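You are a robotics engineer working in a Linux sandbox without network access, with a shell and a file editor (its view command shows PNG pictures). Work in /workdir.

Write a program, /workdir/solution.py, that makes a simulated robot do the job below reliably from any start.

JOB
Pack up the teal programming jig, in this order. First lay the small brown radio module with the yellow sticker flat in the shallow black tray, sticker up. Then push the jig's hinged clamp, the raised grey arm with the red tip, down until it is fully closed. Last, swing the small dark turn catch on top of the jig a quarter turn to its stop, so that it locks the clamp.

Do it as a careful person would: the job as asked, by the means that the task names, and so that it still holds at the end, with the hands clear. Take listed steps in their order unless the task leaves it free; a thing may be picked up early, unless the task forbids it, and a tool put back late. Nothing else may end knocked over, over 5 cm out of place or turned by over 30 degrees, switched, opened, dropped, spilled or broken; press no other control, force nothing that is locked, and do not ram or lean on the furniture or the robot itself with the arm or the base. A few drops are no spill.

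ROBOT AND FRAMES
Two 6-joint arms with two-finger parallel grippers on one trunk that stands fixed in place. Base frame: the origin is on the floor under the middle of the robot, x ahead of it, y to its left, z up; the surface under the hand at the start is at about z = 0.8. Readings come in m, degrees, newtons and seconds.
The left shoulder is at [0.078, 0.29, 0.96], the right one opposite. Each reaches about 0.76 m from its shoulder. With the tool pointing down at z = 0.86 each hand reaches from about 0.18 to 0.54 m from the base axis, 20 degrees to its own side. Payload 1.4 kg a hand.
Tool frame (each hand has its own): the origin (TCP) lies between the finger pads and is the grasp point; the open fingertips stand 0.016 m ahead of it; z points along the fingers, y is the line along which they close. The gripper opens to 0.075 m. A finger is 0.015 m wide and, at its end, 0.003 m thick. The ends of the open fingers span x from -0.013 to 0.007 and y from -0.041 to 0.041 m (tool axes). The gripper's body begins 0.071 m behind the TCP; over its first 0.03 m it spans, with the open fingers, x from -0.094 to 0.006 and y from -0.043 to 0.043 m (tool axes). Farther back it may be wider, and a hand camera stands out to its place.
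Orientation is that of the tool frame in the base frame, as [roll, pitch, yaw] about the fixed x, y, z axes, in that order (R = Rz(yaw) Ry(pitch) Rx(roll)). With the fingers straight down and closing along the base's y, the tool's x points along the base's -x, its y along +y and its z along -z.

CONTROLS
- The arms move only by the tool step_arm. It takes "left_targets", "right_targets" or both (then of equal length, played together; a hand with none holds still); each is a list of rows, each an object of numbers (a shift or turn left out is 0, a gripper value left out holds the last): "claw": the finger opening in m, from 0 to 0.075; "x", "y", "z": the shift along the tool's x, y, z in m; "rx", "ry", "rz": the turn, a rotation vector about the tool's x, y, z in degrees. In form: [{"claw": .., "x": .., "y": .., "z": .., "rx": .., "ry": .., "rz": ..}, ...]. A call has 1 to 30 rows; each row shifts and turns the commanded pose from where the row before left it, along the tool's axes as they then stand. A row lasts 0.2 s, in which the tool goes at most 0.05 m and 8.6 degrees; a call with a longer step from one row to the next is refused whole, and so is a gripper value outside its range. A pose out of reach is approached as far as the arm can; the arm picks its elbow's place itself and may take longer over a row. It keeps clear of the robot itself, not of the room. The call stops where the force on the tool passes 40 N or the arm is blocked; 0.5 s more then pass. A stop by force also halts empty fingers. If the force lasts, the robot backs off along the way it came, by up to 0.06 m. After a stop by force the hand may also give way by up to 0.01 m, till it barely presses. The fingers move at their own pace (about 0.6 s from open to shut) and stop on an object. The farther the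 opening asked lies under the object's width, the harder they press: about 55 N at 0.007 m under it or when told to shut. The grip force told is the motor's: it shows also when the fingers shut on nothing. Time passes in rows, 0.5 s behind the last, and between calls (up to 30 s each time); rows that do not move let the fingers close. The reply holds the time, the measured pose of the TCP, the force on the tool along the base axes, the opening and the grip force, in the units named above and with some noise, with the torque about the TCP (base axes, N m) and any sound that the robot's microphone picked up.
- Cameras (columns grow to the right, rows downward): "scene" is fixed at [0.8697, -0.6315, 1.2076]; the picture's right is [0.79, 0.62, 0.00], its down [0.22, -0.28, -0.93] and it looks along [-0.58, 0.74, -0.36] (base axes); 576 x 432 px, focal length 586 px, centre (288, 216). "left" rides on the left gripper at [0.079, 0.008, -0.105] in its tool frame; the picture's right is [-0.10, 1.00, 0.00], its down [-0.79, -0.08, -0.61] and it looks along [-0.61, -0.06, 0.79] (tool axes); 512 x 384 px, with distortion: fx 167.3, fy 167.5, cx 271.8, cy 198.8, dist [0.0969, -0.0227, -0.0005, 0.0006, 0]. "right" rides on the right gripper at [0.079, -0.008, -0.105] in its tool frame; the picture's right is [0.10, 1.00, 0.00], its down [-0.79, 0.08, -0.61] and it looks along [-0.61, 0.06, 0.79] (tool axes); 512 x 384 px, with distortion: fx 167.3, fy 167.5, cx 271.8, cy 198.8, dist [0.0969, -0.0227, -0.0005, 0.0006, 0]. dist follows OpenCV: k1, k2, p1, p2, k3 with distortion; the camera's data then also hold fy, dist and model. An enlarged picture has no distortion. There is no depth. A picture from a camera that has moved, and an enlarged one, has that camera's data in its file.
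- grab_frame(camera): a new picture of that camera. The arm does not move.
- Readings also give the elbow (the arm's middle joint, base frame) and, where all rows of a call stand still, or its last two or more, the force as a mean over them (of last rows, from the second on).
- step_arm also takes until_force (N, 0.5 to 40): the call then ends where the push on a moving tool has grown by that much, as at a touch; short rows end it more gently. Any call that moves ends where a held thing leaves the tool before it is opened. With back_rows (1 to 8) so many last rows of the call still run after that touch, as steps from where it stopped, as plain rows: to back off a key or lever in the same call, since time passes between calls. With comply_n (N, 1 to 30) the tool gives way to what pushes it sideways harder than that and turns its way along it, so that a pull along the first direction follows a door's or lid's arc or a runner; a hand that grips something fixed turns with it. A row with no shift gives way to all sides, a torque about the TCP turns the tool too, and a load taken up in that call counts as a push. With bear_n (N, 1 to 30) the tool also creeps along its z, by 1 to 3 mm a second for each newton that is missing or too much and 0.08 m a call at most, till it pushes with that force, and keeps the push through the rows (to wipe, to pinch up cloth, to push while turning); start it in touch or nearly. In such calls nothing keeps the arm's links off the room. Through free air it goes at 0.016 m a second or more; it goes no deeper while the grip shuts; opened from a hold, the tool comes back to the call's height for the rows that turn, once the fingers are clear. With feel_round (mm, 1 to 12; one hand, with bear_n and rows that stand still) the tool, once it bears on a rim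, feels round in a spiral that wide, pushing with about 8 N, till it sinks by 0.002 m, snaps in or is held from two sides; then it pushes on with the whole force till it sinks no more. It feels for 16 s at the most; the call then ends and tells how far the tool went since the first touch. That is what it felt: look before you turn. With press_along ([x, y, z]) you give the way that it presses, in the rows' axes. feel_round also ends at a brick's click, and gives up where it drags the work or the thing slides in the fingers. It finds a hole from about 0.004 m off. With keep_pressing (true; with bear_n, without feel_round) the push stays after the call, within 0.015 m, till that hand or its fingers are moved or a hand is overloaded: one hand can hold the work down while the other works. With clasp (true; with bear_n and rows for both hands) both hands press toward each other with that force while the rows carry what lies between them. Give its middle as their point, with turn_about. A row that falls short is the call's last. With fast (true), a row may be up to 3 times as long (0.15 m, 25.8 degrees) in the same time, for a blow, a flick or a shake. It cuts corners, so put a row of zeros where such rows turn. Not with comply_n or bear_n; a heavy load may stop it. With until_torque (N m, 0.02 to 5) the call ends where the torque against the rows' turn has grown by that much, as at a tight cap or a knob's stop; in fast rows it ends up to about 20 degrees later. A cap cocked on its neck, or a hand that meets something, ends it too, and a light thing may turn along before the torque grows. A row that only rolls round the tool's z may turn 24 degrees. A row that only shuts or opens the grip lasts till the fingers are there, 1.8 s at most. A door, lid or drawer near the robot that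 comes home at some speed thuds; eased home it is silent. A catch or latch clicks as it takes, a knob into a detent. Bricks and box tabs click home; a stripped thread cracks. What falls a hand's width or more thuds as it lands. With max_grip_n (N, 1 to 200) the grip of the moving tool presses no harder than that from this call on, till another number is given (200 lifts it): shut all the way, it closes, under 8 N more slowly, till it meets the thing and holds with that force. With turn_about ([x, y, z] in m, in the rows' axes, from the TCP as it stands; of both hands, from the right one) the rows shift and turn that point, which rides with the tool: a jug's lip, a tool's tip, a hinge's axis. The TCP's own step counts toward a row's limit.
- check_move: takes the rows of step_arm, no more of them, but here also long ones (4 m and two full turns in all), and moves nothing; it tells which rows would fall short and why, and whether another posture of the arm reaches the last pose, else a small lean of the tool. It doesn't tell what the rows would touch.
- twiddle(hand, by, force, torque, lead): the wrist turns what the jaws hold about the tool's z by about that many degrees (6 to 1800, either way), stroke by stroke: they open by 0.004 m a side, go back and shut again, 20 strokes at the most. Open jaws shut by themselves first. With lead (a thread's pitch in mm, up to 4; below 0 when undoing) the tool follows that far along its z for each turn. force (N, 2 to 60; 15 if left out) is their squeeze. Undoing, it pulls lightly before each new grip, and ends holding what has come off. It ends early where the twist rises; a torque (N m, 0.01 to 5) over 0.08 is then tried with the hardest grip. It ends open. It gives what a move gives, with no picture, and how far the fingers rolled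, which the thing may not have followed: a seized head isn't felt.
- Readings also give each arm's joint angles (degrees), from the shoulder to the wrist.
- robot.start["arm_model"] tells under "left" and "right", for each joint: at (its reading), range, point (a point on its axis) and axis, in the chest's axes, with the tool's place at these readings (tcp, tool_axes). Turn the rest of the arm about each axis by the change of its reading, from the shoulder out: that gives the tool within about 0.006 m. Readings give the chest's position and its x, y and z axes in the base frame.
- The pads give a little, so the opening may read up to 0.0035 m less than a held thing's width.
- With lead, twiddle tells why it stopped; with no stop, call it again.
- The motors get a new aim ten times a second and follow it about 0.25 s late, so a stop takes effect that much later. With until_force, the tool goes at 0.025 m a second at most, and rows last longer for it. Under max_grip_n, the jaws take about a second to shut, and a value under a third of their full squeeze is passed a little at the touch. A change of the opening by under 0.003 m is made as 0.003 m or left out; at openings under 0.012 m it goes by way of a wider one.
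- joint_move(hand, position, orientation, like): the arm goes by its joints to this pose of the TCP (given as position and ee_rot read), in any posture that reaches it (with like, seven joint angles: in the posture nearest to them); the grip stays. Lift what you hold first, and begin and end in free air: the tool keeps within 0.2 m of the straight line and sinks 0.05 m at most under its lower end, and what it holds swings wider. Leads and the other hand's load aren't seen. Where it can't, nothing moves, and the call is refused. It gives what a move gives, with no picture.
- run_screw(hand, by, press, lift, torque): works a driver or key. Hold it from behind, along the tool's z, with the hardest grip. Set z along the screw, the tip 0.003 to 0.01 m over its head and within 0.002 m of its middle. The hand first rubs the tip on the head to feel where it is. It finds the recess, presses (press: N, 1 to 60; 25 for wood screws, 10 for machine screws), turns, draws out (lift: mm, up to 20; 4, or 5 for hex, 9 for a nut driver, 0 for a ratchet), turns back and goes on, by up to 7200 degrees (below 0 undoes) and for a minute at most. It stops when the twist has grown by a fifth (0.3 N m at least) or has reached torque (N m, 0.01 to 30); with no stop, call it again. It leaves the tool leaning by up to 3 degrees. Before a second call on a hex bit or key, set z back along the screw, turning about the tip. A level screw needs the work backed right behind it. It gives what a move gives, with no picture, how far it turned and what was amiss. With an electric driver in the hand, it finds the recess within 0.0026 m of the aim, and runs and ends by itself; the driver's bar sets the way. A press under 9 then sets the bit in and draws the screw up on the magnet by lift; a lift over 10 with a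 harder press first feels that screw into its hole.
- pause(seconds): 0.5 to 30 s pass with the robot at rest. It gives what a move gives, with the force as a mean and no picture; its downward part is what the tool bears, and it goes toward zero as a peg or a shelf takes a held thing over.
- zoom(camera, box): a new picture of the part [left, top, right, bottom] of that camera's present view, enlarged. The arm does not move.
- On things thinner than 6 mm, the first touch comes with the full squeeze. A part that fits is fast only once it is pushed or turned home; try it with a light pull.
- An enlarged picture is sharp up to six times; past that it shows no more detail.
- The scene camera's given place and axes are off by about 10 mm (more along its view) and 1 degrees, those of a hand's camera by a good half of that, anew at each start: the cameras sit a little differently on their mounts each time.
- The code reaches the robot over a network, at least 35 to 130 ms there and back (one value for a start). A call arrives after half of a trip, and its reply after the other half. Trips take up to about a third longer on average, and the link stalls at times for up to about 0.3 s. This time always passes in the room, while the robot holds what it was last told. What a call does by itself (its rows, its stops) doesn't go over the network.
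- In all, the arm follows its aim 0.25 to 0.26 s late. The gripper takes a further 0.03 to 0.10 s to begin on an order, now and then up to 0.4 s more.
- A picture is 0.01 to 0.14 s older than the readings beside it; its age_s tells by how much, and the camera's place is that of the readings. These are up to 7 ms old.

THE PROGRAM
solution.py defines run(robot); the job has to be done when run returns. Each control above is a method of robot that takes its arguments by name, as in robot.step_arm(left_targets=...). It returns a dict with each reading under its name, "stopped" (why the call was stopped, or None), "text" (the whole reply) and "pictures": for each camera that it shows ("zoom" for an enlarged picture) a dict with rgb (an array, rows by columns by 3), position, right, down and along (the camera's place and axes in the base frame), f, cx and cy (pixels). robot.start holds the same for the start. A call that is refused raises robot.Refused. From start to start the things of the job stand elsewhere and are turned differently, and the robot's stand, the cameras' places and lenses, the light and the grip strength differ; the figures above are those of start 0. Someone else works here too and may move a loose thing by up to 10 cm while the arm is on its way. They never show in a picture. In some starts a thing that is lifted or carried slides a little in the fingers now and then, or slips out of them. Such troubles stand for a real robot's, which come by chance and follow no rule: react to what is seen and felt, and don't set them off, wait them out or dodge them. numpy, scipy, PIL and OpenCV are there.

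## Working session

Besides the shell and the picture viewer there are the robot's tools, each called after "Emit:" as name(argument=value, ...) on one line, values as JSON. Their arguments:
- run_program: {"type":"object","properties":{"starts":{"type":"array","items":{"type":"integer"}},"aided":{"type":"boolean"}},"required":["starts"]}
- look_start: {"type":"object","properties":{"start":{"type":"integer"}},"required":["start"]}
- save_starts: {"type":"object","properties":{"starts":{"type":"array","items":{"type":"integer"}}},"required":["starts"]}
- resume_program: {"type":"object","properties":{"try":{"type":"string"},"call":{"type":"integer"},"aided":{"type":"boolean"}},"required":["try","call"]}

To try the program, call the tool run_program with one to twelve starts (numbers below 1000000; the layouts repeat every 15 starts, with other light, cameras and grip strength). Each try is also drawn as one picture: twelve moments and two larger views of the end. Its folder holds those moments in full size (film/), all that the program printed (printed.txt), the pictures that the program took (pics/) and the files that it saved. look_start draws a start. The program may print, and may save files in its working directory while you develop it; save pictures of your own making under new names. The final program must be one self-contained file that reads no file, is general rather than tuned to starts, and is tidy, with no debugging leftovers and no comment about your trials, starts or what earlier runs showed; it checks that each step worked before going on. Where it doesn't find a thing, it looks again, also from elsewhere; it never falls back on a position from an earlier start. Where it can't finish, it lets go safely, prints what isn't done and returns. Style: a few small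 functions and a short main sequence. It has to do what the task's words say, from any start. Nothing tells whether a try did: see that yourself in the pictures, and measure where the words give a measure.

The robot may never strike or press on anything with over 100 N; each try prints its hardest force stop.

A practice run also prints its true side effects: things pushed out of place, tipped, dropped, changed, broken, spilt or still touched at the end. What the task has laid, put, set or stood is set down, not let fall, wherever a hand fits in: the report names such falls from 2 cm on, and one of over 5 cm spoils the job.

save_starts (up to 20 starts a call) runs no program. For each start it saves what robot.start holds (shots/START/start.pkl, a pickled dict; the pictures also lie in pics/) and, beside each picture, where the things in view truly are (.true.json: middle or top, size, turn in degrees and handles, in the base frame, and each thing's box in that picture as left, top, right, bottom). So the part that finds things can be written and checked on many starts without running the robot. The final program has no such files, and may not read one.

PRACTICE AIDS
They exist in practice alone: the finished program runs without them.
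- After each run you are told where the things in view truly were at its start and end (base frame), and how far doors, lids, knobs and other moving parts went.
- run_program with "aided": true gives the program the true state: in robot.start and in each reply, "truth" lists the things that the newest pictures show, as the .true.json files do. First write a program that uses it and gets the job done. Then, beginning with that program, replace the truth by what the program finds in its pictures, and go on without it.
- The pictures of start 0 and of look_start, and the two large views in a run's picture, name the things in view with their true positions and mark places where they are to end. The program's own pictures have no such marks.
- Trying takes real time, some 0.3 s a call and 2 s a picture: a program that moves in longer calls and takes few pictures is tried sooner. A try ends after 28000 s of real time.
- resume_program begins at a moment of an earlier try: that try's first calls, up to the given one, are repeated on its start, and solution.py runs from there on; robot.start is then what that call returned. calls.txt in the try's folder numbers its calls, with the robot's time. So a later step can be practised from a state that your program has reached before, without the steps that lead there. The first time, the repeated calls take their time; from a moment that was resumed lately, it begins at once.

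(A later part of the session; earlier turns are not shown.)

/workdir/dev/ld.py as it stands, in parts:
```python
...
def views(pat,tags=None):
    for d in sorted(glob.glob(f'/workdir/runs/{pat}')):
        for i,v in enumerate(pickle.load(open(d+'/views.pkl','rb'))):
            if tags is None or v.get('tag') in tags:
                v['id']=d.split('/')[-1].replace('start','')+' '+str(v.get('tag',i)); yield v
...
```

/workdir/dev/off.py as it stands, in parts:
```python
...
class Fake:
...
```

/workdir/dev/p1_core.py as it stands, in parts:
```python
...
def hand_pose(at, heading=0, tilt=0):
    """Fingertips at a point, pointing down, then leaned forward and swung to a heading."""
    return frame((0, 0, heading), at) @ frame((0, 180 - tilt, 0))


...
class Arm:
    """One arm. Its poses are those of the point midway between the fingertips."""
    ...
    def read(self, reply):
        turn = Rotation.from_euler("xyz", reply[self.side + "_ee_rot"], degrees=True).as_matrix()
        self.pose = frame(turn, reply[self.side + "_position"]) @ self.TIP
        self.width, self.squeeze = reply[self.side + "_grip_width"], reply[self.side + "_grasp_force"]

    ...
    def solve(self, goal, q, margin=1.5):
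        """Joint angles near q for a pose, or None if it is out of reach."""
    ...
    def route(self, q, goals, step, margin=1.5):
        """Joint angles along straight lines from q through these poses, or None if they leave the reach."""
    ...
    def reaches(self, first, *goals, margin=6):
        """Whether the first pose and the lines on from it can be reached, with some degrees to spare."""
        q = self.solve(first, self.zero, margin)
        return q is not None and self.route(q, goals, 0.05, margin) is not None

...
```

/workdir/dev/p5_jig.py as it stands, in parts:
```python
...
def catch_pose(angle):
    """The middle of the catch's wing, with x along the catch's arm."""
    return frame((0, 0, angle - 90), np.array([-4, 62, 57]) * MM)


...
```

Emit:
run_program(starts=[9,0,1,2,3,5])

```text
start 9: the program ran to its end; ended at 238 s after 118 calls; force stops 0; side effects: none; picture: runs/016_start9/film.png
truly, at the start (base frame, m): spare radio module with the yellow sticker middle [0.48, -0.142, 0.805], turned 20.0 degrees; black module tray middle [0.422, -0.343, 0.804], turned -160.0 degrees; jig clamp middle [0.696, 0.024, 0.881], turned to 105.0 degrees (shut 0.0, open 105.0); jig turn catch middle [0.643, 0.052, 0.852], turned to 90.0 degrees (shut 0.0, open 90.0); tester contact arm middle [0.599, -0.356, 0.834], turned to -40.0 degrees (shut -40.0, open 0.0); coin cell tester middle [0.59, -0.38, 0.811], turned -90.0 degrees; START key middle [0.604, -0.058, 0.83], slid to -0.0 (shut 0.0, open 0.002); spare radio module with the orange sticker middle [0.44, -0.531, 0.805], turned -90.0 degrees; coin cell marked A middle [0.565, -0.5, 0.802], turned 30.0 degrees; module programming jig middle [0.64, -0.01, 0.823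], turned -90.0 degrees; coin cell marked B middle [0.553, -0.536, 0.802], turned 30.0 degrees; memory stick middle [0.697, -0.346, 0.804], turned -11.0 degrees
truly, at the end (base frame, m): spare radio module with the yellow sticker middle [0.425, -0.346, 0.807], turned 109.0 degrees; black module tray middle [0.422, -0.343, 0.804], turned -160.0 degrees; jig clamp middle [0.64, 0.023, 0.846], turned to -0.0 degrees (shut 0.0, open 105.0); jig turn catch middle [0.636, 0.045, 0.852], turned to -0.0 degrees (shut 0.0, open 90.0); spare radio module with the orange sticker middle [0.44, -0.531, 0.805], turned -90.0 degrees; tester contact arm middle [0.599, -0.356, 0.834], turned to -40.0 degrees (shut -40.0, open 0.0); coin cell tester middle [0.59, -0.38, 0.811], turned -90.0 degrees; coin cell marked A middle [0.565, -0.5, 0.802], turned 30.0 degrees; coin cell marked B middle [0.553, -0.536, 0.802], turned 30.0 degrees; spare radio module with the blue sticker middle [0.44, -0.631, 0.805], turned -90.0 degrees; coin cell marked C middle [0.565, -0.572, 0.802], turned 30.0 degrees; bronze pocket drive middle [0.67, -0.51, 0.804], turned -78.0 degrees; memory stick middle [0.697, -0.346, 0.804], turned -11.0 degrees
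truly, parts that move: jig clamp turns from 0 (shut) to 105 (open) degrees: 105 at the start, -0 to 105 on the way, -0 at the end; jig turn catch turns from 0 (shut) to 90 (open) degrees: 90 at the start, -0 to 90 on the way, -0 at the end; tester contact arm turns from -40 (shut) to 0 (open) degrees: -40 at the start, -40 to -40 on the way, -40 at the end; START key slides from 0 (shut) to 2 (open) mm: -0 at the start, -0 to -0 on the way, -0 at the end; SAVE key slides from 0 (shut) to 2 (open) mm: -0 at the start, -0 to -0 on the way, -0 at the end; FLASH key slides from 0 (shut) to 2 (open) mm: -0 at the start, -0 to -0 on the way, -0 at the end; PING key slides from 0 (shut) to 2 (open) mm: -0 at the start, -0 to -0 on the way, -0 at the end; LOG key slides from 0 (shut) to 2 (open) mm: -0 at the start, -0 to -0 on the way, -0 at the end
lock_jig: a place is out of reach
The jig is packed up.

start 0: the program ran to its end; ended at 206 s after 98 calls; force stops 0; side effects: none; picture: runs/016_start0/film.png
truly, at the start (base frame, m): spare radio module with the yellow sticker middle [0.43, 0.002, 0.805], turned -5.0 degrees; black module tray middle [0.371, -0.191, 0.804], turned 60.0 degrees; jig clamp middle [0.646, 0.074, 0.881], turned to 105.0 degrees (shut 0.0, open 105.0); jig turn catch middle [0.593, 0.102, 0.852], turned to 90.0 degrees (shut 0.0, open 90.0); START key middle [0.554, -0.008, 0.83], slid to -0.0 (shut 0.0, open 0.002); spare radio module with the orange sticker middle [0.39, -0.359, 0.805], turned -90.0 degrees; module programming jig middle [0.59, 0.04, 0.823], turned -90.0 degrees; tester contact arm middle [0.549, -0.306, 0.834], turned to -40.0 degrees (shut -40.0, open 0.0); coin cell tester middle [0.54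, -0.33, 0.811], turned -90.0 degrees; spare radio module with the blue sticker middle [0.39, -0.459, 0.805], turned -90.0 degrees
truly, at the end (base frame, m): spare radio module with the yellow sticker middle [0.369, -0.19, 0.807], turned -19.0 degrees; black module tray middle [0.372, -0.19, 0.804], turned 60.0 degrees; jig clamp middle [0.59, 0.074, 0.846], turned to -0.0 degrees (shut 0.0, open 105.0); jig turn catch middle [0.586, 0.095, 0.852], turned to -0.0 degrees (shut 0.0, open 90.0); spare radio module with the orange sticker middle [0.39, -0.359, 0.805], turned -90.0 degrees; spare radio module with the blue sticker middle [0.39, -0.459, 0.805], turned -90.0 degrees; coin cell marked A middle [0.515, -0.45, 0.802], turned 30.0 degrees; coin cell marked B middle [0.503, -0.486, 0.802], turned 30.0 degrees; tester contact arm middle [0.549, -0.306, 0.834], turned to -40.0 degrees (shut -40.0, open 0.0); coin cell tester middle [0.54, -0.33, 0.811], turned -90.0 degrees; coin cell marked C middle [0.515, -0.522, 0.802], turned 30.0 degrees; bronze pocket drive middle [0.62, -0.46, 0.804], turned -78.0 degrees; memory stick middle [0.647, -0.296, 0.804], turned -11.0 degrees; black card reader middle [0.693, -0.444, 0.807], turned -98.0 degrees; HALT key middle [0.728, -0.335, 0.84], slid to -0.0 (shut 0.0, open 0.002); SAVE key middle [0.728, -0.301, 0.84], slid to -0.0 (shut 0.0, open 0.002)
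truly, parts that move: jig clamp turns from 0 (shut) to 105 (open) degrees: 105 at the start, -0 to 105 on the way, -0 at the end; jig turn catch turns from 0 (shut) to 90 (open) degrees: 90 at the start, -0 to 90 on the way, -0 at the end; START key slides from 0 (shut) to 2 (open) mm: -0 at the start, -0 to -0 on the way, -0 at the end; tester contact arm turns from -40 (shut) to 0 (open) degrees: -40 at the start, -40 to -40 on the way, -40 at the end; FLASH key slides from 0 (shut) to 2 (open) mm: -0 at the start, -0 to -0 on the way, -0 at the end; LOG key slides from 0 (shut) to 2 (open) mm: -0 at the start, -0 to -0 on the way, -0 at the end; HALT key slides from 0 (shut) to 2 (open) mm: -0 at the start, -0 to -0 on the way, -0 at the end; SAVE key slides from 0 (shut) to 2 (open) mm: -0 at the start, -0 to -0 on the way, -0 at the end
The jig is packed up.

start 1: the program ran to its end; ended at 208 s after 98 calls; force stops 0; side effects: none; picture: runs/016_start1/film.png
truly, at the start (base frame, m): spare radio module with the yellow sticker middle [0.361, -0.007, 0.805], turned 51.0 degrees; black module tray middle [0.363, -0.244, 0.804], turned 9.0 degrees; jig clamp middle [0.696, 0.024, 0.881], turned to 105.0 degrees (shut 0.0, open 105.0); jig turn catch middle [0.643, 0.052, 0.852], turned to 90.0 degrees (shut 0.0, open 90.0); START key middle [0.604, -0.058, 0.83], slid to -0.0 (shut 0.0, open 0.002); module programming jig middle [0.64, -0.01, 0.823], turned -90.0 degrees
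truly, at the end (base frame, m): spare radio module with the yellow sticker middle [0.365, -0.242, 0.807], turned 94.0 degrees; black module tray middle [0.363, -0.244, 0.804], turned 9.0 degrees; jig clamp middle [0.641, 0.023, 0.846], turned to -0.0 degrees (shut 0.0, open 105.0); jig turn catch middle [0.636, 0.045, 0.852], turned to -0.0 degrees (shut 0.0, open 90.0); spare radio module with the orange sticker middle [0.305, -0.5, 0.805], turned -90.0 degrees; tester contact arm middle [0.599, -0.356, 0.834], turned to -40.0 degrees (shut -40.0, open 0.0); coin cell tester middle [0.59, -0.38, 0.811], turned -90.0 degrees; bronze pocket drive middle [0.67, -0.51, 0.804], turned -78.0 degrees; memory stick middle [0.697, -0.346, 0.804], turned -11.0 degrees
truly, parts that move: jig clamp turns from 0 (shut) to 105 (open) degrees: 105 at the start, -0 to 105 on the way, -0 at the end; jig turn catch turns from 0 (shut) to 90 (open) degrees: 90 at the start, -0 to 90 on the way, -0 at the end; START key slides from 0 (shut) to 2 (open) mm: -0 at the start, -0 to -0 on the way, -0 at the end; tester contact arm turns from -40 (shut) to 0 (open) degrees: -40 at the start, -40 to -40 on the way, -40 at the end; top drawer unit drawer slides from 0 (shut) to 455 (open) mm: 0 at the start, 0 to 0 on the way, 0 at the end; PING key slides from 0 (shut) to 2 (open) mm: -0 at the start, -0 to -0 on the way, -0 at the end; LOG key slides from 0 (shut) to 2 (open) mm: -0 at the start, -0 to -0 on the way, -0 at the end; METER key slides from 0 (shut) to 2 (open) mm: -0 at the start, -0 to -0 on the way, -0 at the end
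The jig is packed up.

start 2: the program ran to its end; ended at 199 s after 97 calls; force stops 0; side effects: none; picture: runs/016_start2/film.png
truly, at the start (base frame, m): spare radio module with the yellow sticker middle [0.27, 0.006, 0.805], turned 72.0 degrees; black module tray middle [0.423, -0.27, 0.804], turned 6.0 degrees; jig clamp middle [0.646, 0.024, 0.881], turned to 105.0 degrees (shut 0.0, open 105.0); jig turn catch middle [0.593, 0.052, 0.852], turned to 90.0 degrees (shut 0.0, open 90.0); START key middle [0.554, -0.058, 0.83], slid to -0.0 (shut 0.0, open 0.002); module programming jig middle [0.59, -0.01, 0.823], turned -90.0 degrees; tester contact arm middle [0.549, -0.356, 0.834], turned to -40.0 degrees (shut -40.0, open 0.0)
truly, at the end (base frame, m): spare radio module with the yellow sticker middle [0.422, -0.264, 0.807], turned 86.0 degrees; black module tray middle [0.423, -0.27, 0.804], turned 6.0 degrees; jig clamp middle [0.591, 0.024, 0.846], turned to -0.0 degrees (shut 0.0, open 105.0); jig turn catch middle [0.586, 0.045, 0.852], turned to -0.0 degrees (shut 0.0, open 90.0); spare radio module with the orange sticker middle [0.317, -0.5, 0.805], turned -90.0 degrees; tester contact arm middle [0.549, -0.356, 0.834], turned to -40.0 degrees (shut -40.0, open 0.0); coin cell tester middle [0.54, -0.38, 0.811], turned -90.0 degrees; coin cell marked A middle [0.515, -0.5, 0.802], turned 30.0 degrees; spare radio module with the blue sticker middle [0.317, -0.6, 0.805], turned -90.0 degrees; coin cell marked B middle [0.503, -0.536, 0.802], turned 30.0 degrees; coin cell marked C middle [0.515, -0.572, 0.802], turned 30.0 degrees; bronze pocket drive middle [0.62, -0.51, 0.804], turned -78.0 degrees; memory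 stick middle [0.647, -0.346, 0.804], turned -11.0 degrees; HALT key middle [0.728, -0.385, 0.84], slid to -0.0 (shut 0.0, open 0.002); black card reader middle [0.693, -0.495, 0.807], turned -98.0 degrees; SAVE key middle [0.728, -0.351, 0.84], slid to -0.0 (shut 0.0, open 0.002)
truly, parts that move: jig clamp turns from 0 (shut) to 105 (open) degrees: 105 at the start, -0 to 105 on the way, -0 at the end; jig turn catch turns from 0 (shut) to 90 (open) degrees: 90 at the start, -0 to 90 on the way, -0 at the end; START key slides from 0 (shut) to 2 (open) mm: -0 at the start, -0 to -0 on the way, -0 at the end; tester contact arm turns from -40 (shut) to 0 (open) degrees: -40 at the start, -40 to -40 on the way, -40 at the end; LOG key slides from 0 (shut) to 2 (open) mm: -0 at the start, -0 to -0 on the way, -0 at the end; METER key slides from 0 (shut) to 2 (open) mm: -0 at the start, -0 to -0 on the way, -0 at the end; PING key slides from 0 (shut) to 2 (open) mm: -0 at the start, -0 to -0 on the way, -0 at the end; FLASH key slides from 0 (shut) to 2 (open) mm: -0 at the start, -0 to -0 on the way, -0 at the end
The jig is packed up.

start 3: the program ran to its end; ended at 196 s after 95 calls; force stops 0; side effects: none; picture: runs/016_start3/film.png
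truly, at the start (base frame, m): spare radio module with the yellow sticker middle [0.373, -0.061, 0.805], turned 180.0 degrees; black module tray middle [0.375, -0.19, 0.804], turned -12.0 degrees; jig clamp middle [0.646, 0.074, 0.881], turned to 105.0 degrees (shut 0.0, open 105.0); jig turn catch middle [0.593, 0.102, 0.852], turned to 90.0 degrees (shut 0.0, open 90.0); START key middle [0.554, -0.008, 0.83], slid to -0.0 (shut 0.0, open 0.002); tester contact arm middle [0.549, -0.306, 0.834], turned to -40.0 degrees (shut -40.0, open 0.0); coin cell tester middle [0.54, -0.33, 0.811], turned -90.0 degrees; spare radio module with the orange sticker middle [0.28, -0.45, 0.805], turned -90.0 degrees; module programming jig middle [0.59, 0.04, 0.823], turned -90.0 degrees; coin cell marked A middle [0.515, -0.45, 0.802], turned 30.0 degrees; memory stick middle [0.647, -0.296, 0.804], turned -11.0 degrees
truly, at the end (base frame, m): spare radio module with the yellow sticker middle [0.367, -0.191, 0.807], turned -106.0 degrees; black module tray middle [0.375, -0.19, 0.804], turned -12.0 degrees; jig clamp middle [0.59, 0.074, 0.846], turned to -0.0 degrees (shut 0.0, open 105.0); jig turn catch middle [0.585, 0.095, 0.852], turned to -0.0 degrees (shut 0.0, open 90.0); coin cell marked A middle [0.515, -0.45, 0.802], turned 30.0 degrees; tester contact arm middle [0.549, -0.306, 0.834], turned to -40.0 degrees (shut -40.0, open 0.0); coin cell marked B middle [0.503, -0.486, 0.802], turned 30.0 degrees; coin cell tester middle [0.54, -0.33, 0.811], turned -90.0 degrees; coin cell marked C middle [0.515, -0.522, 0.802], turned 30.0 degrees; bronze pocket drive middle [0.62, -0.46, 0.804], turned -78.0 degrees; memory stick middle [0.647, -0.296, 0.804], turned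 -11.0 degrees; black card reader middle [0.693, -0.445, 0.807], turned -98.0 degrees; HALT key middle [0.728, -0.335, 0.84], slid to -0.0 (shut 0.0, open 0.002); SAVE key middle [0.728, -0.301, 0.84], slid to -0.0 (shut 0.0, open 0.002)
truly, parts that move: jig clamp turns from 0 (shut) to 105 (open) degrees: 105 at the start, -0 to 105 on the way, -0 at the end; jig turn catch turns from 0 (shut) to 90 (open) degrees: 90 at the start, -0 to 90 on the way, -0 at the end; START key slides from 0 (shut) to 2 (open) mm: -0 at the start, -0 to -0 on the way, -0 at the end; tester contact arm turns from -40 (shut) to 0 (open) degrees: -40 at the start, -40 to -40 on the way, -40 at the end; SAVE key slides from 0 (shut) to 2 (open) mm: -0 at the start, -0 to -0 on the way, -0 at the end; FLASH key slides from 0 (shut) to 2 (open) mm: -0 at the start, -0 to -0 on the way, -0 at the end; HALT key slides from 0 (shut) to 2 (open) mm: -0 at the start, -0 to -0 on the way, -0 at the end; LOG key slides from 0 (shut) to 2 (open) mm: -0 at the start, -0 to -0 on the way, -0 at the end
The jig is packed up.

start 5: the program ran to its end; ended at 246 s after 114 calls; force stops 0; side effects: none; picture: runs/016_start5/film.png
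truly, at the start (base frame, m): spare radio module with the yellow sticker middle [0.407, 0.071, 0.805], turned 95.0 degrees; black module tray middle [0.342, -0.214, 0.804], turned 11.0 degrees; jig clamp middle [0.696, 0.074, 0.881], turned to 105.0 degrees (shut 0.0, open 105.0); jig turn catch middle [0.643, 0.102, 0.852], turned to 90.0 degrees (shut 0.0, open 90.0); START key middle [0.604, -0.008, 0.83], slid to -0.0 (shut 0.0, open 0.002); spare radio module with the orange sticker middle [0.299, -0.45, 0.805], turned -90.0 degrees; tester contact arm middle [0.599, -0.306, 0.834], turned to -40.0 degrees (shut -40.0, open 0.0); coin cell tester middle [0.59, -0.33, 0.811], turned -90.0 degrees; module programming jig middle [0.64, 0.04, 0.823], turned -90.0 degrees
truly, at the end (base frame, m): spare radio module with the yellow sticker middle [0.348, -0.216, 0.807], turned 91.0 degrees; black module tray middle [0.346, -0.214, 0.804], turned 11.0 degrees; jig clamp middle [0.641, 0.074, 0.846], turned to -0.0 degrees (shut 0.0, open 105.0); jig turn catch middle [0.636, 0.095, 0.852], turned to -0.0 degrees (shut 0.0, open 90.0); spare radio module with the orange sticker middle [0.299, -0.45, 0.805], turned -90.0 degrees; coin cell marked A middle [0.565, -0.45, 0.802], turned 30.0 degrees; coin cell marked B middle [0.553, -0.486, 0.802], turned 30.0 degrees; tester contact arm middle [0.599, -0.306, 0.834], turned to -40.0 degrees (shut -40.0, open 0.0); coin cell tester middle [0.59, -0.33, 0.811], turned -90.0 degrees; coin cell marked C middle [0.565, -0.522, 0.802], turned 30.0 degrees; bronze pocket drive middle [0.67, -0.46, 0.804], turned -78.0 degrees; memory stick middle [0.697, -0.296, 0.804], turned -11.0 degrees; black card reader middle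 [0.743, -0.445, 0.807], turned -98.0 degrees
truly, parts that move: jig clamp turns from 0 (shut) to 105 (open) degrees: 105 at the start, -0 to 105 on the way, -0 at the end; jig turn catch turns from 0 (shut) to 90 (open) degrees: 90 at the start, -0 to 90 on the way, -0 at the end; START key slides from 0 (shut) to 2 (open) mm: -0 at the start, -0 to -0 on the way, -0 at the end; tester contact arm turns from -40 (shut) to 0 (open) degrees: -40 at the start, -40 to -40 on the way, -40 at the end; SAVE key slides from 0 (shut) to 2 (open) mm: -0 at the start, -0 to -0 on the way, -0 at the end; FLASH key slides from 0 (shut) to 2 (open) mm: -0 at the start, -0 to -0 on the way, -0 at the end; PING key slides from 0 (shut) to 2 (open) mm: -0 at the start, -0 to -0 on the way, -0 at the end; LOG key slides from 0 (shut) to 2 (open) mm: -0 at the start, -0 to -0 on the way, -0 at the end
pack_module: a place is out of reach
The jig is packed up.
```

```bash
cd /workdir/runs; ls 016_start9; cut -c1-200 016_start9/log.txt | sed -n '30,200p'
```

```text
calls.txt
film
film.png
log.txt
pics
printed.txt
solution.py
views.pkl
 80s r pack_module/let_go n1 at [ 425.9 -349.3  805.8] err [ 2.3 -2.1  2.7] F [ 2.2 -0.2 -1.2] w 30.4
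 81s r let_go/grip n1 at [ 426.1 -349.4  805.8] err [ 2.5 -2.2  2.7] F [-0.5  0.4 -0.3] w 44.5
 83s r pack_module/let_go n7 at [ 427.7 -350.6  866.7] err [ 1.7 -1.2  0.9] F [-0.8  1.4 -1.7] w 44.5
 84s r achieve/pack_module n1 at [ 422.8 -347.4  872.8] err [ 0.6 -2.4  2.7] F [-4.3 -0.1 -1.7] w 75.0
   find_module #7 [ 426.4 -345.9  807.2] tilt [-0.8  3.3] yaw 109
   find_tray #8 [ 423.4 -341.9  799.8] tilt [-1.3 -1.1] yaw 110
 94s r lock_jig/park n30 at [ 399.7 -394.3  974.7] err [-1.7  0.5  2.2] F [7.1 1.1 2.5] w 75.0
 100s r lock_jig/park n23 at [ 377.9 -399.4 1053.2] err [-2.1  0.6  3.2] F [3.3 0.2 1.9] w 75.0
 106s l lock_jig/search n30 at [ 450.8  191.2 1017.2] err [ 0.5 -0.2 -3.5] F [-5.3  2.9 -5.6] w 75.0
 109s l lock_jig/search n9 at [440.5 119.8 996.2] err [ 0.5 -0.2 -3.8] F [-5.3  3.3 -4. ] w 75.0
      share 0.79 2
   find_jig #9 [639.1 -20.1 771.5] tilt [ 2.2 -0.2] yaw -4
 115s l inspect/line_up n25 at [596.2  28.7 898.2] err [-1.2  0.7 -1.8] F [-12.2   6.9  -3.4] w 75.0
      share 0.98 2
   find_jig #10 [639.4  -4.9 791.4] tilt [2.6 1.7] yaw -4
 118s l inspect/line_up n4 at [597.9  39.4 887.3] err [-2.1  1.3 -7.3] F [-9.2  4.5 -2.1] w 75.0
      share 0.98 2
   find_jig #11 [642.1  -3.3 792.1] tilt [2.5 1.8] yaw -3
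   inspect 103 87.4 0.59 0.77
 122s l push_clamp/grip n1 at [600.3  38.6 891.4] err [-1.5  0.7 -2.7] F [ 8.1 -5.3  0.7] w 0.0
 128s l lock_jig/push_clamp n29 at [733.5  15.4 922.3] err [ 1.5 -2.2 16.3] F [-4.1  2.1  0.3] w 0.0
 135s l lock_jig/push_clamp n30 at [644.4  26.7 860.1] err [-0.4  2.1 -4. ] F [ 3.9 -1.5  2.7] w 0.0
 137s l lock_jig/push_clamp n6 at [641.   25.8 852.7] err [ 8.5 -0.6 12.4] F [3.  0.3 1.2] w 0.0 heard: click
 138s l lock_jig/push_clamp n4 at [632.9  29.5 873.2] err [-0.8  4.9 -7. ] F [-8.6  3.9 -4.1] w 0.0
 140s l inspect/line_up n6 at [601.8  41.1 888.3] err [-0.9  1.4 -7. ] F [-8.2  5.5 -1.9] w 75.0
      share 0.88 2
   find_jig #13 [639.6  -6.7 789.8] tilt [3.2 1.4] yaw -3
   inspect 0 84.4 0.64 0.48
 145s l twist_catch/line_up n9 at [615.5  51.3 876.1] err [-2.2 -0.5 -0.1] F [ 1.1 -0.4  0.1] w 24.4
      share 0.94 2
   find_jig #15 [639.1  -3.3 788.3] tilt [3.4 2.2] yaw -3
 148s l lock_jig/twist_catch n4 at [644.3  55.6 851.5] err [0.6 0.6 0.7] F [-10.    2.8  -1. ] w 24.4
 150s l twist_catch/grip n1 at [645.6  56.7 852.4] err [1.9 1.7 1.6] F [-2.6  0.8  0.7] w 3.6
   TROUBLE a place is out of reach
 151s l let_go/grip n1 at [645.6  56.8 852.4] err [1.9 1.8 1.6] F [-3.1  0.4  0.2] w 17.7
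 153s l achieve/let_go n6 at [605.3  54.5 897. ] err [ 3.  -1.9  3. ] F [ 9.3 -4.5  0. ] w 17.7
 154s r lock_jig/park n1 at [ 377.4 -399.8 1051.1] err [-2.6  0.2  1.1] F [0.6 0.2 0.4] w 75.0
 159s l lock_jig/search n21 at [ 442.6  119.3 1000.9] err [ 2.6 -0.7  0.9] F [ 2.  -2.3  0.8] w 75.0
      share 0.83 2
   find_jig #16 [640.1 -17.1 772.1] tilt [ 2.7 -0.5] yaw -3
 165s l inspect/line_up n25 at [597.4  30.8 898.3] err [-0.4  0.3 -1.7] F [-9.4  5.7 -2. ] w 75.0
      share 0.97 2
   find_jig #17 [639.2  -5.2 791.4] tilt [2.6 1.6] yaw -3
 168s l inspect/line_up n3 at [600.7  36.  896.7] err [ 1.1 -1.6  2.2] F [-12.9   7.4  -2.7] w 75.0
      share 0.96 2
   find_jig #18 [641.4  -3.2 791.4] tilt [2.7 1.7] yaw -3
   inspect 0 86.4 0.91 0.68
 174s l twist_catch/line_up n16 at [616.3  55.  874.7] err [-2.7 -1.3 -1.3] F [ 6.7 -3.8 -0.2] w 24.1
      share 0.95 2
   find_jig #20 [639.6  -3.3 787.4] tilt [3.5 2.1] yaw -3
 177s l lock_jig/twist_catch n4 at [644.5  56.2 852.7] err [0.6 1.4 2.6] F [-12.2   6.9  -0.3] w 24.1
 179s l twist_catch/grip n1 at [644.8  57.  853.2] err [0.9 2.2 3.1] F [-4.6  2.1  0.7] w 3.6
 185s l lock_jig/twist_catch n30 at [644.6  51.4 854.8] err [ 2.2 -1.   4.8] F [-8.9  1.9 -0.3] w 3.6
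 186s l lock_jig/twist_catch n3 at [644.8  50.8 855.4] err [ 2.5 -1.5  5.5] F [-4.7  0.9  1.3] w 3.6
 187s l let_go/grip n1 at [645.2  51.9 855.5] err [ 2.9 -0.4  5.5] F [-2.4 -0.2 -0.1] w 17.5
 189s l twist_catch/let_go n7 at [627.3  90.6 895.9] err [ 2.7 -0.3 -0.2] F [-0.7 -0.9 -1.4] w 17.5
 195s l inspect/line_up n23 at [604.1  40.2 895.5] err [2.3 0.8 0.9] F [-3.1  2.4  0.3] w 74.7
      share 0.92 2
   find_jig #21 [639.2  -5.5 789.8] tilt [2.9 1.5] yaw -3
   inspect 0 31.6 0.72 0.9
 204s l push_catch/line_up n30 at [609.5  61.  895.5] err [-1.9  2.   0.3] F [ 7.9 -4.7  0.6] w 74.7
 205s l push_catch/line_up n6 at [611.9  65.4 894.6] err [-0.8  2.5 -0.6] F [ 5.4 -3.2  0. ] w 74.7
      share 0.69 2
   find_jig #23 [641.6  -3.2 789.5] tilt [3.4 2.4] yaw -3
 208s l push_catch/grip n1 at [611.9  64.  894.4] err [-0.9 -0.9 -0.5] F [-1.   1.1 -1.5] w 0.0
 210s l lock_jig/push_catch n5 at [617.7  64.7 850.5] err [-1.8 -1.8 -0.3] F [-7.4  3.1  1. ] w 0.0
 212s l lock_jig/push_catch n10 at [641.1  65.8 845.3] err [-5.3  0.6 -4.3] F [-9.7  4.1  0.1] w 0.0
 214s l lock_jig/push_catch n9 at [608.   63.  897.6] err [ 1.7 -1.4  1.3] F [ 6.7 -3.5 -1.3] w 0.0
 221s l inspect/line_up n30 at [601.3  41.1 893.8] err [ 0.9 -0.2  0.1] F [ 7.1 -4.3  2.2] w 75.0
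 223s l inspect/line_up n6 at [599.2  36.1 890.8] err [-0.  -0.5 -2.4] F [-2.4  1.2 -1.1] w 75.0
      share 0.92 2
   find_jig #24 [640.8  -2.4 790.5] tilt [2.8 1.7] yaw -3
   inspect 0 0.9 0.89 0.83
 232s l park n30 at [ 535.1  275.8 1051.1] err [-2.7 -0.4  1.1] F [ 3.6 -1.6  2.4] w 75.0
 238s l park n26 at [ 377.6  398.8 1051.4] err [-2.4 -1.2  1.4] F [ 2.1 -1.2  3.3] w 75.0
 238s r park n1 at [ 377.2 -400.1 1050.7] err [-2.8 -0.1  0.7] F [1.  0.5 0.2] w 75.0
```

```bash
cd /workdir/runs; cut -c1-200 016_start5/log.txt | sed -n '1,75p'
```

```text
 7s l calibrate/park n30 at [ 384.5  314.1 1013.9] err [-1.1 -0.6  1.3] F [-0.8 -1.   0. ] w 75.1
 10s l calibrate/park n14 at [ 378.4  401.1 1051.8] err [-1.6  1.1  1.8] F [3.6 2.1 4.1] w 75.1
 20s r calibrate/park n30 at [ 392.4 -285.7 1015.2] err [-2.1 -0.6  1.4] F [5.2 0.9 4.7] w 75.1
 24s r calibrate/park n19 at [ 379.9 -399.1 1051.7] err [-0.1  0.9  1.7] F [1.  2.5 0. ] w 75.1
 28s l pack_module/park n1 at [ 377.9  401.4 1050.8] err [-2.1  1.4  0.8] F [1.4 0.3 1.8] w 75.1
 34s r pack_module/search n30 at [ 356.5 -212.6  998.5] err [-0.2  1.2 -3.1] F [-5.1 -3.1 -4. ] w 75.1
 38s r pack_module/search n14 at [ 299.9 -149.8  997.1] err [-0.   0.2 -2.9] F [-3.4 -3.5 -2.5] w 75.1
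   find_module #2 [406.   84.4 817.5] tilt [-1.2  0.5] yaw 96
   find_tray #2 [ 347.8 -195.1  810.2] tilt [-0.9  0.3] yaw 102
   plan right 15 0 95.64275782812159
 50s r achieve/pack_module n30 at [396.1  10.6 931.3] err [ 1.9  1.8 -1.2] F [ 0.5 -0.4  1.4] w 47.0
 53s r achieve/pack_module n13 at [407.9  84.5 871.3] err [ 2.   0.1 -0.4] F [ -9.1 -10.3  -2.3] w 47.0
 54s r pack_module/close_in n1 at [408.4  84.7 871.8] err [2.5 0.3 0.1] F [-2.3 -3.  -0.4] w 47.0
   find_module #3 [406.7  89.7 811. ] tilt [-1.6  0. ] yaw 97
 58s r pack_module/close_in n3 at [404.9  85.9 827.8] err [-1.8 -3.8 -8.9] F [5.3 4.6 0.6] w 47.0
   find_module #4 None
   find_module #5 [423.8  26.9 805.2] tilt [-0.5  0.2] yaw 80
   TROUBLE a place is out of reach
 64s r let_go/grip n1 at [404.7  87.  830.3] err [2.3 1.4 2.6] F [0.7 0.9 0.4] w 61.1
 66s r achieve/let_go n4 at [407.4  80.4 861.2] err [1.4 0.7 1.8] F [-10.8  -9.9  -1.7] w 61.1
 66s l pack_module/park n1 at [ 377.6  401.6 1050. ] err [-2.4  1.6 -0. ] F [0.1 0.3 1.1] w 75.1
 73s r pack_module/search n30 at [350.9 -83.5 980.7] err [ 0.5  0.6 -0. ] F [3.7 2.9 1.1] w 75.1
 77s r pack_module/search n14 at [ 300.7 -150.9 1000.6] err [ 0.7 -0.9  0.6] F [3.4 2.9 2. ] w 75.1
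   find_module #6 [426.   18.9 819.8] tilt [-0.9  0.3] yaw 79
   find_tray #6 [ 348.4 -196.6  811. ] tilt [-0.8  0.2] yaw 102
   plan right 10 0 93.63660951767933
 89s r achieve/pack_module n30 at [414.1 -12.1 903.1] err [ 1.6 -0.5 -0.6] F [3.  2.3 1.6] w 47.0
 91s r achieve/pack_module n6 at [428.2  19.9 870. ] err [ 2.2  1.1 -1.1] F [-7.6 -7.1 -2.9] w 47.0
 92s r pack_module/close_in n1 at [428.2  20.  870.1] err [ 2.2  1.2 -1. ] F [-5.3 -5.2 -1.3] w 47.0
   find_module #7 [424.9  23.4 808. ] tilt [-1.   0.3] yaw 81
 95s r pack_module/close_in n3 at [426.2  22.6 831.6] err [ 1.3 -0.8 -1.5] F [3.4 2.9 2.1] w 47.0
   find_module #8 [423.1  22.4 806.4] tilt [-2.  -0.7] yaw 81
 99s r pack_module/touch_down n4 at [425.9  22.8 812.2] err [2.8 0.4 0.6] F [6.5 4.5 0.1] w 47.0
 100s r pack_module/touch_down n1 at [425.7  23.6 806.7] err [ 2.6  1.3 -0.9] F [5.9 3.4 2. ] w 47.0
 101s r pack_module/touch_down n1 at [426.   23.5 805.9] err [2.9 1.2 2.3] F [1.5 0.7 5.4] w 47.0
 103s r pack_module/grip n1 at [427.6  22.7 805.8] err [4.5 0.4 2.2] F [-0.1 -0.9  3.6] w 30.3
 104s r achieve/pack_module n6 at [424.8  21.3 830.9] err [ 1.7 -1.  -0.6] F [-0.7 -0.9 -2.3] w 30.3
 111s r pack_module/close_in n28 at [ 347.9 -195.2  834.1] err [-0.5  1.4  2.5] F [-4.1 -0.8 -0.2] w 30.3
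   find_tray #9 [ 346.8 -211.9  800. ] tilt [ 0.4 -0.8] yaw 102
 114s r pack_module/close_in n2 at [ 349.8 -211.3  822.6] err [ 3.   0.6 -2.5] F [-0.5  0.3  1.9] w 30.3
   find_tray #10 [ 344.4 -208.6  799.6] tilt [-2.9 -1.1] yaw 102
 118s r let_go/touch_down n4 at [ 347.4 -208.1  806.7] err [ 3.   0.5 -0. ] F [-0.2 -0.8  1.5] w 30.3
 119s r let_go/touch_down n1 at [ 347.2 -207.8  805.3] err [2.9 0.8 2.6] F [ 0.5 -0.6  5.3] w 30.3
 120s r pack_module/let_go n1 at [ 347.9 -207.8  805.5] err [ 0.7 -0.   0.2] F [-3.4 -2.   1.6] w 30.3
 121s r let_go/grip n1 at [ 348.6 -207.4  805.7] err [1.4 0.4 0.4] F [-2.8 -1.8  1.1] w 44.4
 123s r pack_module/let_go n7 at [ 353.2 -218.1  866.8] err [ 3.6 -1.   1.9] F [-3.2  1.5 -2.7] w 44.4
 124s r achieve/pack_module n2 at [ 349.7 -208.7  873.2] err [ 5.3 -0.1  2.5] F [4.5 0.9 0.3] w 75.1
   find_module #11 [ 353.  -209.1  807.8] tilt [-3.2  1.9] yaw 93
   find_tray #12 [ 350.7 -205.8  801.2] tilt [-3.8 -1.3] yaw 103
 135s r lock_jig/park n30 at [ 392.5 -336.8  980.1] err [ 0.8 -0.   1.5] F [2.6 0.4 1.1] w 75.1
 139s r lock_jig/park n15 at [ 379.1 -399.9 1050.7] err [-0.9  0.1  0.7] F [ 1.1 -0.7  0.8] w 75.1
 145s l lock_jig/search n30 at [ 450.2  190.5 1017.4] err [-0.  -1.  -3.3] F [-4.8  2.  -2. ] w 75.1
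 148s l lock_jig/search n9 at [440.9 120.9 997.5] err [ 0.9  0.9 -2.5] F [-3.8  1.9 -3.5] w 75.1
      share 0.91 1
   find_jig #13 [652.8  24.8 807.9] tilt [-1.  -3.6] yaw -1
 154s l inspect/line_up n22 at [608.1  70.1 899.4] err [-0.1 -0.1 -0.6] F [-3.2  1.5 -1.2] w 75.1
      share 0.98 2
   find_jig #14 [645.8  36.1 807.8] tilt [-1.  -2.4] yaw -0
 157s l inspect/line_up n6 at [596.6  82.3 902.7] err [-0.3 -0.7 -2.4] F [ 6.3 -3.4  0.8] w 75.1
      share 0.99 2
   find_jig #15 [645.8  36.  809.5] tilt [-1.1 -2.4] yaw -0
   inspect 102 88.0 0.61 0.73
 161s l push_clamp/grip n1 at [595.3  83.2 902.4] err [-1.1  0.5 -0.5] F [-2.2  0.8 -2.2] w 0.0
 166s l lock_jig/push_clamp n18 at [727.   68.  930.2] err [ 0.8 -0.7  4.2] F [-12.5   4.4  -1.7] w 0.0
 172s l lock_jig/push_clamp n30 at [637.   67.3 872.2] err [ 0.2 -1.1  1.2] F [ 5.  -2.9  0.8] w 0.0 heard: click
 174s l lock_jig/push_clamp n4 at [637.6  66.3 865.7] err [ 6.5 -1.9 11.7] F [-10.1   4.9   3. ] w 0.0
 175s l lock_jig/push_clamp n4 at [630.4  68.6 891.9] err [ 1.  -0.3 -2.1] F [-1.1 -0.3 -2.2] w 0.0
 177s l inspect/line_up n5 at [598.   83.5 905.7] err [ 1.1  0.3 -1. ] F [ 6.8 -2.2 -1.3] w 75.1
      share 0.97 2
   find_jig #17 [644.7  33.1 809.6] tilt [-1.1 -2.5] yaw -0
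   inspect 0 85.3 0.91 0.73
 182s l twist_catch/line_up n9 at [612.4  95.7 891. ] err [-3.4 -1.2  0. ] F [10.9 -4.  -1.1] w 23.7
      share 0.97 2
   find_jig #19 [643.3  33.9 810. ] tilt [-0.9 -2.5] yaw -0
 185s l lock_jig/twist_catch n4 at [640.4  99.9 869.1] err [0.1 3.1 1.1] F [-6.4  2.4  0.3] w 23.7
```

```bash
cd /workdir/dev; cat ld.py off.py; sed -n 1,40p t17.py
```

```text
exec(open('p1_core.py').read()); exec(open('p2_find.py').read())
import pickle,glob,time
np.set_printoptions(precision=2, suppress=True, linewidth=170)
def views(pat,tags=None):
    for d in sorted(glob.glob(f'/workdir/runs/{pat}')):
        for i,v in enumerate(pickle.load(open(d+'/views.pkl','rb'))):
            if tags is None or v.get('tag') in tags:
                v['id']=d.split('/')[-1].replace('start','')+' '+str(v.get('tag',i)); yield v
def draw(v,pose,parts,im=None,col=(255,0,255)):
    im=v['rgb'].copy() if im is None else im
    for p in parts:
        pts,n,r=outline(v,pose,p); px=project(v,apply(pose,pts))+r[:,None]*n
        for q in px: cv2.circle(im,tuple((q*16).astype(int).tolist()),10,col,-1,cv2.LINE_AA,4)
    return im
def save(ims,cols,scale=1):
    ims=[cv2.resize(i,None,fx=scale,fy=scale,interpolation=cv2.INTER_AREA) for i in ims]
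    while len(ims)%cols: ims.append(ims[0]*0)
    cv2.imwrite('/tmp/a.png',np.vstack([np.hstack(ims[k:k+cols]) for k in range(0,len(ims),cols)])[...,::-1])
def flat(v,pose,z,hx,hy,pitch):
    xs,ys=np.arange(-hx,hx,pitch),np.arange(hy,-hy,-pitch)
    P=np.stack(np.meshgrid(xs,ys,[z]),-1)[:,:,0]*MM
    return cv2.remap(v['rgb'],project(v,apply(pose,P)).astype('f4'),None,cv2.INTER_CUBIC)
import pickle,json,numpy as np
np.set_printoptions(precision=2, suppress=True, linewidth=170)
class Fake:
    def __init__(s,i): s.start=pickle.load(open(f'/workdir/shots/{i}/start.pkl','rb'))
def truth(i):
    T={}
    for c in ['scene','left','right']:
        for t in json.load(open(f'/workdir/shots/{i}/pics/000_{c}.true.json'))['things']: T.setdefault(t['name'],t)
    return T['spare radio module with the yellow sticker'],T['black module tray'],T['module programming jig']
for f in ('p1_core','p2_find','p3_mod','p4_move','p5_jig'): exec(open(f+'.py').read())
from off import *
def log(*a): pass
class Dry(Arm):
    def send(s,rows,**k):
        s.pose=s.forward(s.q)[0]; s.width=0.004
        s.worst=min(getattr(s,'worst',99),min((s.q-s.range[:,0]).min(),(s.range[:,1]-s.q).min()))
def sight(arm,find,thing,power): return thing
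_e=easiest
def easiest(arm,jig,path_at,start):
    def g(t): T.append(t); return path_at(t)
    return _e(arm,jig,g,start)
for x,y in ((.59,.04),(.64,.04),(.64,-.01),(.66,-.03),(.5,0.05)):
  for pitch,dz in ((0,0),(5,-.01),(-4,0.01)):
    jig=frame((0,pitch,0),(x,y,0.8+dz)); T=[]; a=Dry(Fake(0),'left'); out=[]
    def insp(): line_up(a, jig, easiest(a, jig, lambda tilt: [hand_pose((-0.045, 0.045, 0.1), -10, tilt)], 35)[0], OPEN)
    a.swing(hand_pose((0.44,0.12,1),-15,30))
    for name,f in (('i',insp),('clamp',lambda:push_clamp(a,jig,105)),('i',insp),('twist',lambda:twist_catch(a,jig,90,30)),('i',insp),('push',lambda:push_catch(a,jig)),('i',insp)):
        a.worst=99
        try: f(); out.append(f'{name} {T[-1]}/{a.worst:.0f}')
        except Trouble as e: out.append(f'{name} FAIL')
    print(x,y,pitch,*out,sep=' | ')
```

```bash
cd /workdir/runs; for d in 016_start*; do echo == $d; grep -E "inspect [0-9-]|TROUBLE|None|!!|heard" $d/log.txt | cut -c1-150; done
```

```text
== 016_start0
   find_module #2 None
   inspect 102 88.3 0.58 0.68
 132s l lock_jig/push_clamp n30 at [585.4  67.3 868.2] err [2.1 1.2 1.5] F [ 4.5 -1.5  0.4] w 0.0 heard: click
   inspect 0 85.0 0.93 0.65
   inspect 0 33.5 0.93 0.97
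   inspect 0 0.5 0.92 0.93
== 016_start1
   inspect 101 88.4 0.61 0.85
 134s l lock_jig/push_clamp n30 at [637.1  21.6 864.4] err [ 0.7 -0.  -2. ] F [-4.9  3.4  1.3] w 0.0 heard: click
   inspect 0 85.5 0.9 0.55
   inspect 0 33.0 0.91 0.97
   inspect 0 0.8 0.91 1.0
== 016_start2
   inspect 101 86.6 0.6 0.85
 128s l lock_jig/push_clamp n30 at [586.   18.4 863.3] err [ 1.8 -0.   0.8] F [-6.4  4.2  0.3] w 0.0 heard: click
   inspect 0 85.5 0.92 0.71
   inspect 0 33.9 0.94 0.96
   inspect 0 -0.2 0.93 0.96
== 016_start3
   inspect 102 89.8 0.59 0.86
 124s l lock_jig/push_clamp n30 at [585.8  70.6 867.5] err [-0.2  1.1  0.3] F [ 9.2 -5.  -1. ] w 0.0 heard: click
   inspect 0 88.1 0.87 0.82
   inspect 0 36.0 0.9 0.9
   inspect 0 0.2 0.89 0.75
== 016_start5
   find_module #4 None
   TROUBLE a place is out of reach
   inspect 102 88.0 0.61 0.73
 172s l lock_jig/push_clamp n30 at [637.   67.3 872.2] err [ 0.2 -1.1  1.2] F [ 5.  -2.9  0.8] w 0.0 heard: click
   inspect 0 85.3 0.91 0.73
   inspect 0 33.3 0.91 0.97
   inspect 0 0.6 0.91 0.86
== 016_start9
   inspect 103 87.4 0.59 0.77
 137s l lock_jig/push_clamp n6 at [641.   25.8 852.7] err [ 8.5 -0.6 12.4] F [3.  0.3 1.2] w 0.0 heard: click
   inspect 0 84.4 0.64 0.48
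   TROUBLE a place is out of reach
   inspect 0 86.4 0.91 0.68
   inspect 0 31.6 0.72 0.9
   inspect 0 0.9 0.89 0.83
```

```bash
cd /workdir/dev; cat > t23.py <<'EOF'
for f in ('p1_core','p2_find','p3_mod','p4_move','p5_jig'): exec(open(f+'.py').read())
from off import *
import pickle
def log(*a): pass
V=pickle.load(open('/workdir/runs/016_start9/views.pkl','rb'))
a=Arm(Fake(9),'left')
print(a.range.T)
def path_at(tilt): return [catch_pose(at) @ hand_pose((0.003, 0, 0.002), 0, tilt) for at in np.linspace(84.4, 30, 9)]
for k in (13,15):
    jig=V[k]['find_jig']
    for tilt in (45,48,51,54,57,60):
        P=jig@np.array(path_at(tilt))
        q=a.solve(P[0],a.zero,1.5)
        r=None if q is None else a.route(q,P[1:],0.01)
        print(k,tilt,a.reaches(*P,margin=8), q, None if r is None else (np.min(r,0),np.max(r,0)))
EOF
python t23.py
```

```text
[[-148.  -88.   20.  -88.    2. -118.]
 [ 173.  118.  175.   88.  178.  118.]]
13 45 False [ 26.4   59.2   50.25  29.12 104.27  11.17] None
13 48 True [ 26.65  55.96  58.16  21.46 105.01  10.59] (array([ 17.11,  54.37,  28.24,  18.91,  60.01, -36.47]), array([ 26.02,  70.1 ,  61.1 ,  47.03, 102.07,   7.76]))
13 51 True [ 26.89  53.47  64.76  14.33 105.71   9.95] (array([ 16.5 ,  51.96,  40.36,  11.9 ,  57.88, -35.59]), array([ 26.21,  64.77,  67.51,  37.71, 102.6 ,   7.24]))
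13 54 True [ 27.12  51.54  70.46   7.52 106.39   9.26] (array([ 15.89,  50.07,  48.38,   5.19,  55.78, -34.55]), array([ 26.39,  61.54,  73.1 ,  30.3 , 103.1 ,   6.68]))
13 57 True [ 27.35  50.07  75.48   0.92 107.04   8.52] (array([ 15.3 ,  48.63,  54.76,  -1.32,  53.72, -33.34]), array([ 26.56,  59.23,  78.04,  23.5 , 103.57,   6.08]))
13 60 True [ 27.57  49.    79.95  -5.55 107.64   7.73] (array([ 14.72,  47.57,  60.16,  -7.68,  51.69, -31.94]), array([ 26.72,  57.5 ,  82.46,  16.97, 104.  ,   5.45]))
15 45 False [ 25.99  59.87  48.86  30.53 103.73  10.77] None
15 48 False [ 26.23  56.45  57.08  22.73 104.43  10.21] None
15 51 True [ 26.46  53.84  63.87  15.53 105.11   9.6 ] (array([ 16.13,  52.41,  36.96,  13.27,  57.51, -36.17]), array([ 25.78,  66.45,  66.47,  40.54, 102.  ,   6.89]))
15 54 True [ 26.69  51.82  69.71   8.69 105.77   8.94] (array([ 15.52,  50.44,  45.82,   6.52,  55.39, -35.13]), array([ 25.95,  62.79,  72.19,  32.73, 102.47,   6.35]))
15 57 True [ 26.91  50.26  74.85   2.06 106.38   8.22] (array([ 14.92,  48.92,  52.63,  -0.02,  53.3 , -33.92]), array([ 26.11,  60.24,  77.25,  25.76, 102.92,   5.79]))
15 60 True [ 27.12  49.12  79.41  -4.43 106.97   7.46] (array([ 14.34,  47.79,  58.3 ,  -6.4 ,  51.26, -32.52]), array([ 26.27,  58.36,  81.76,  19.13, 103.33,   5.18]))
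```

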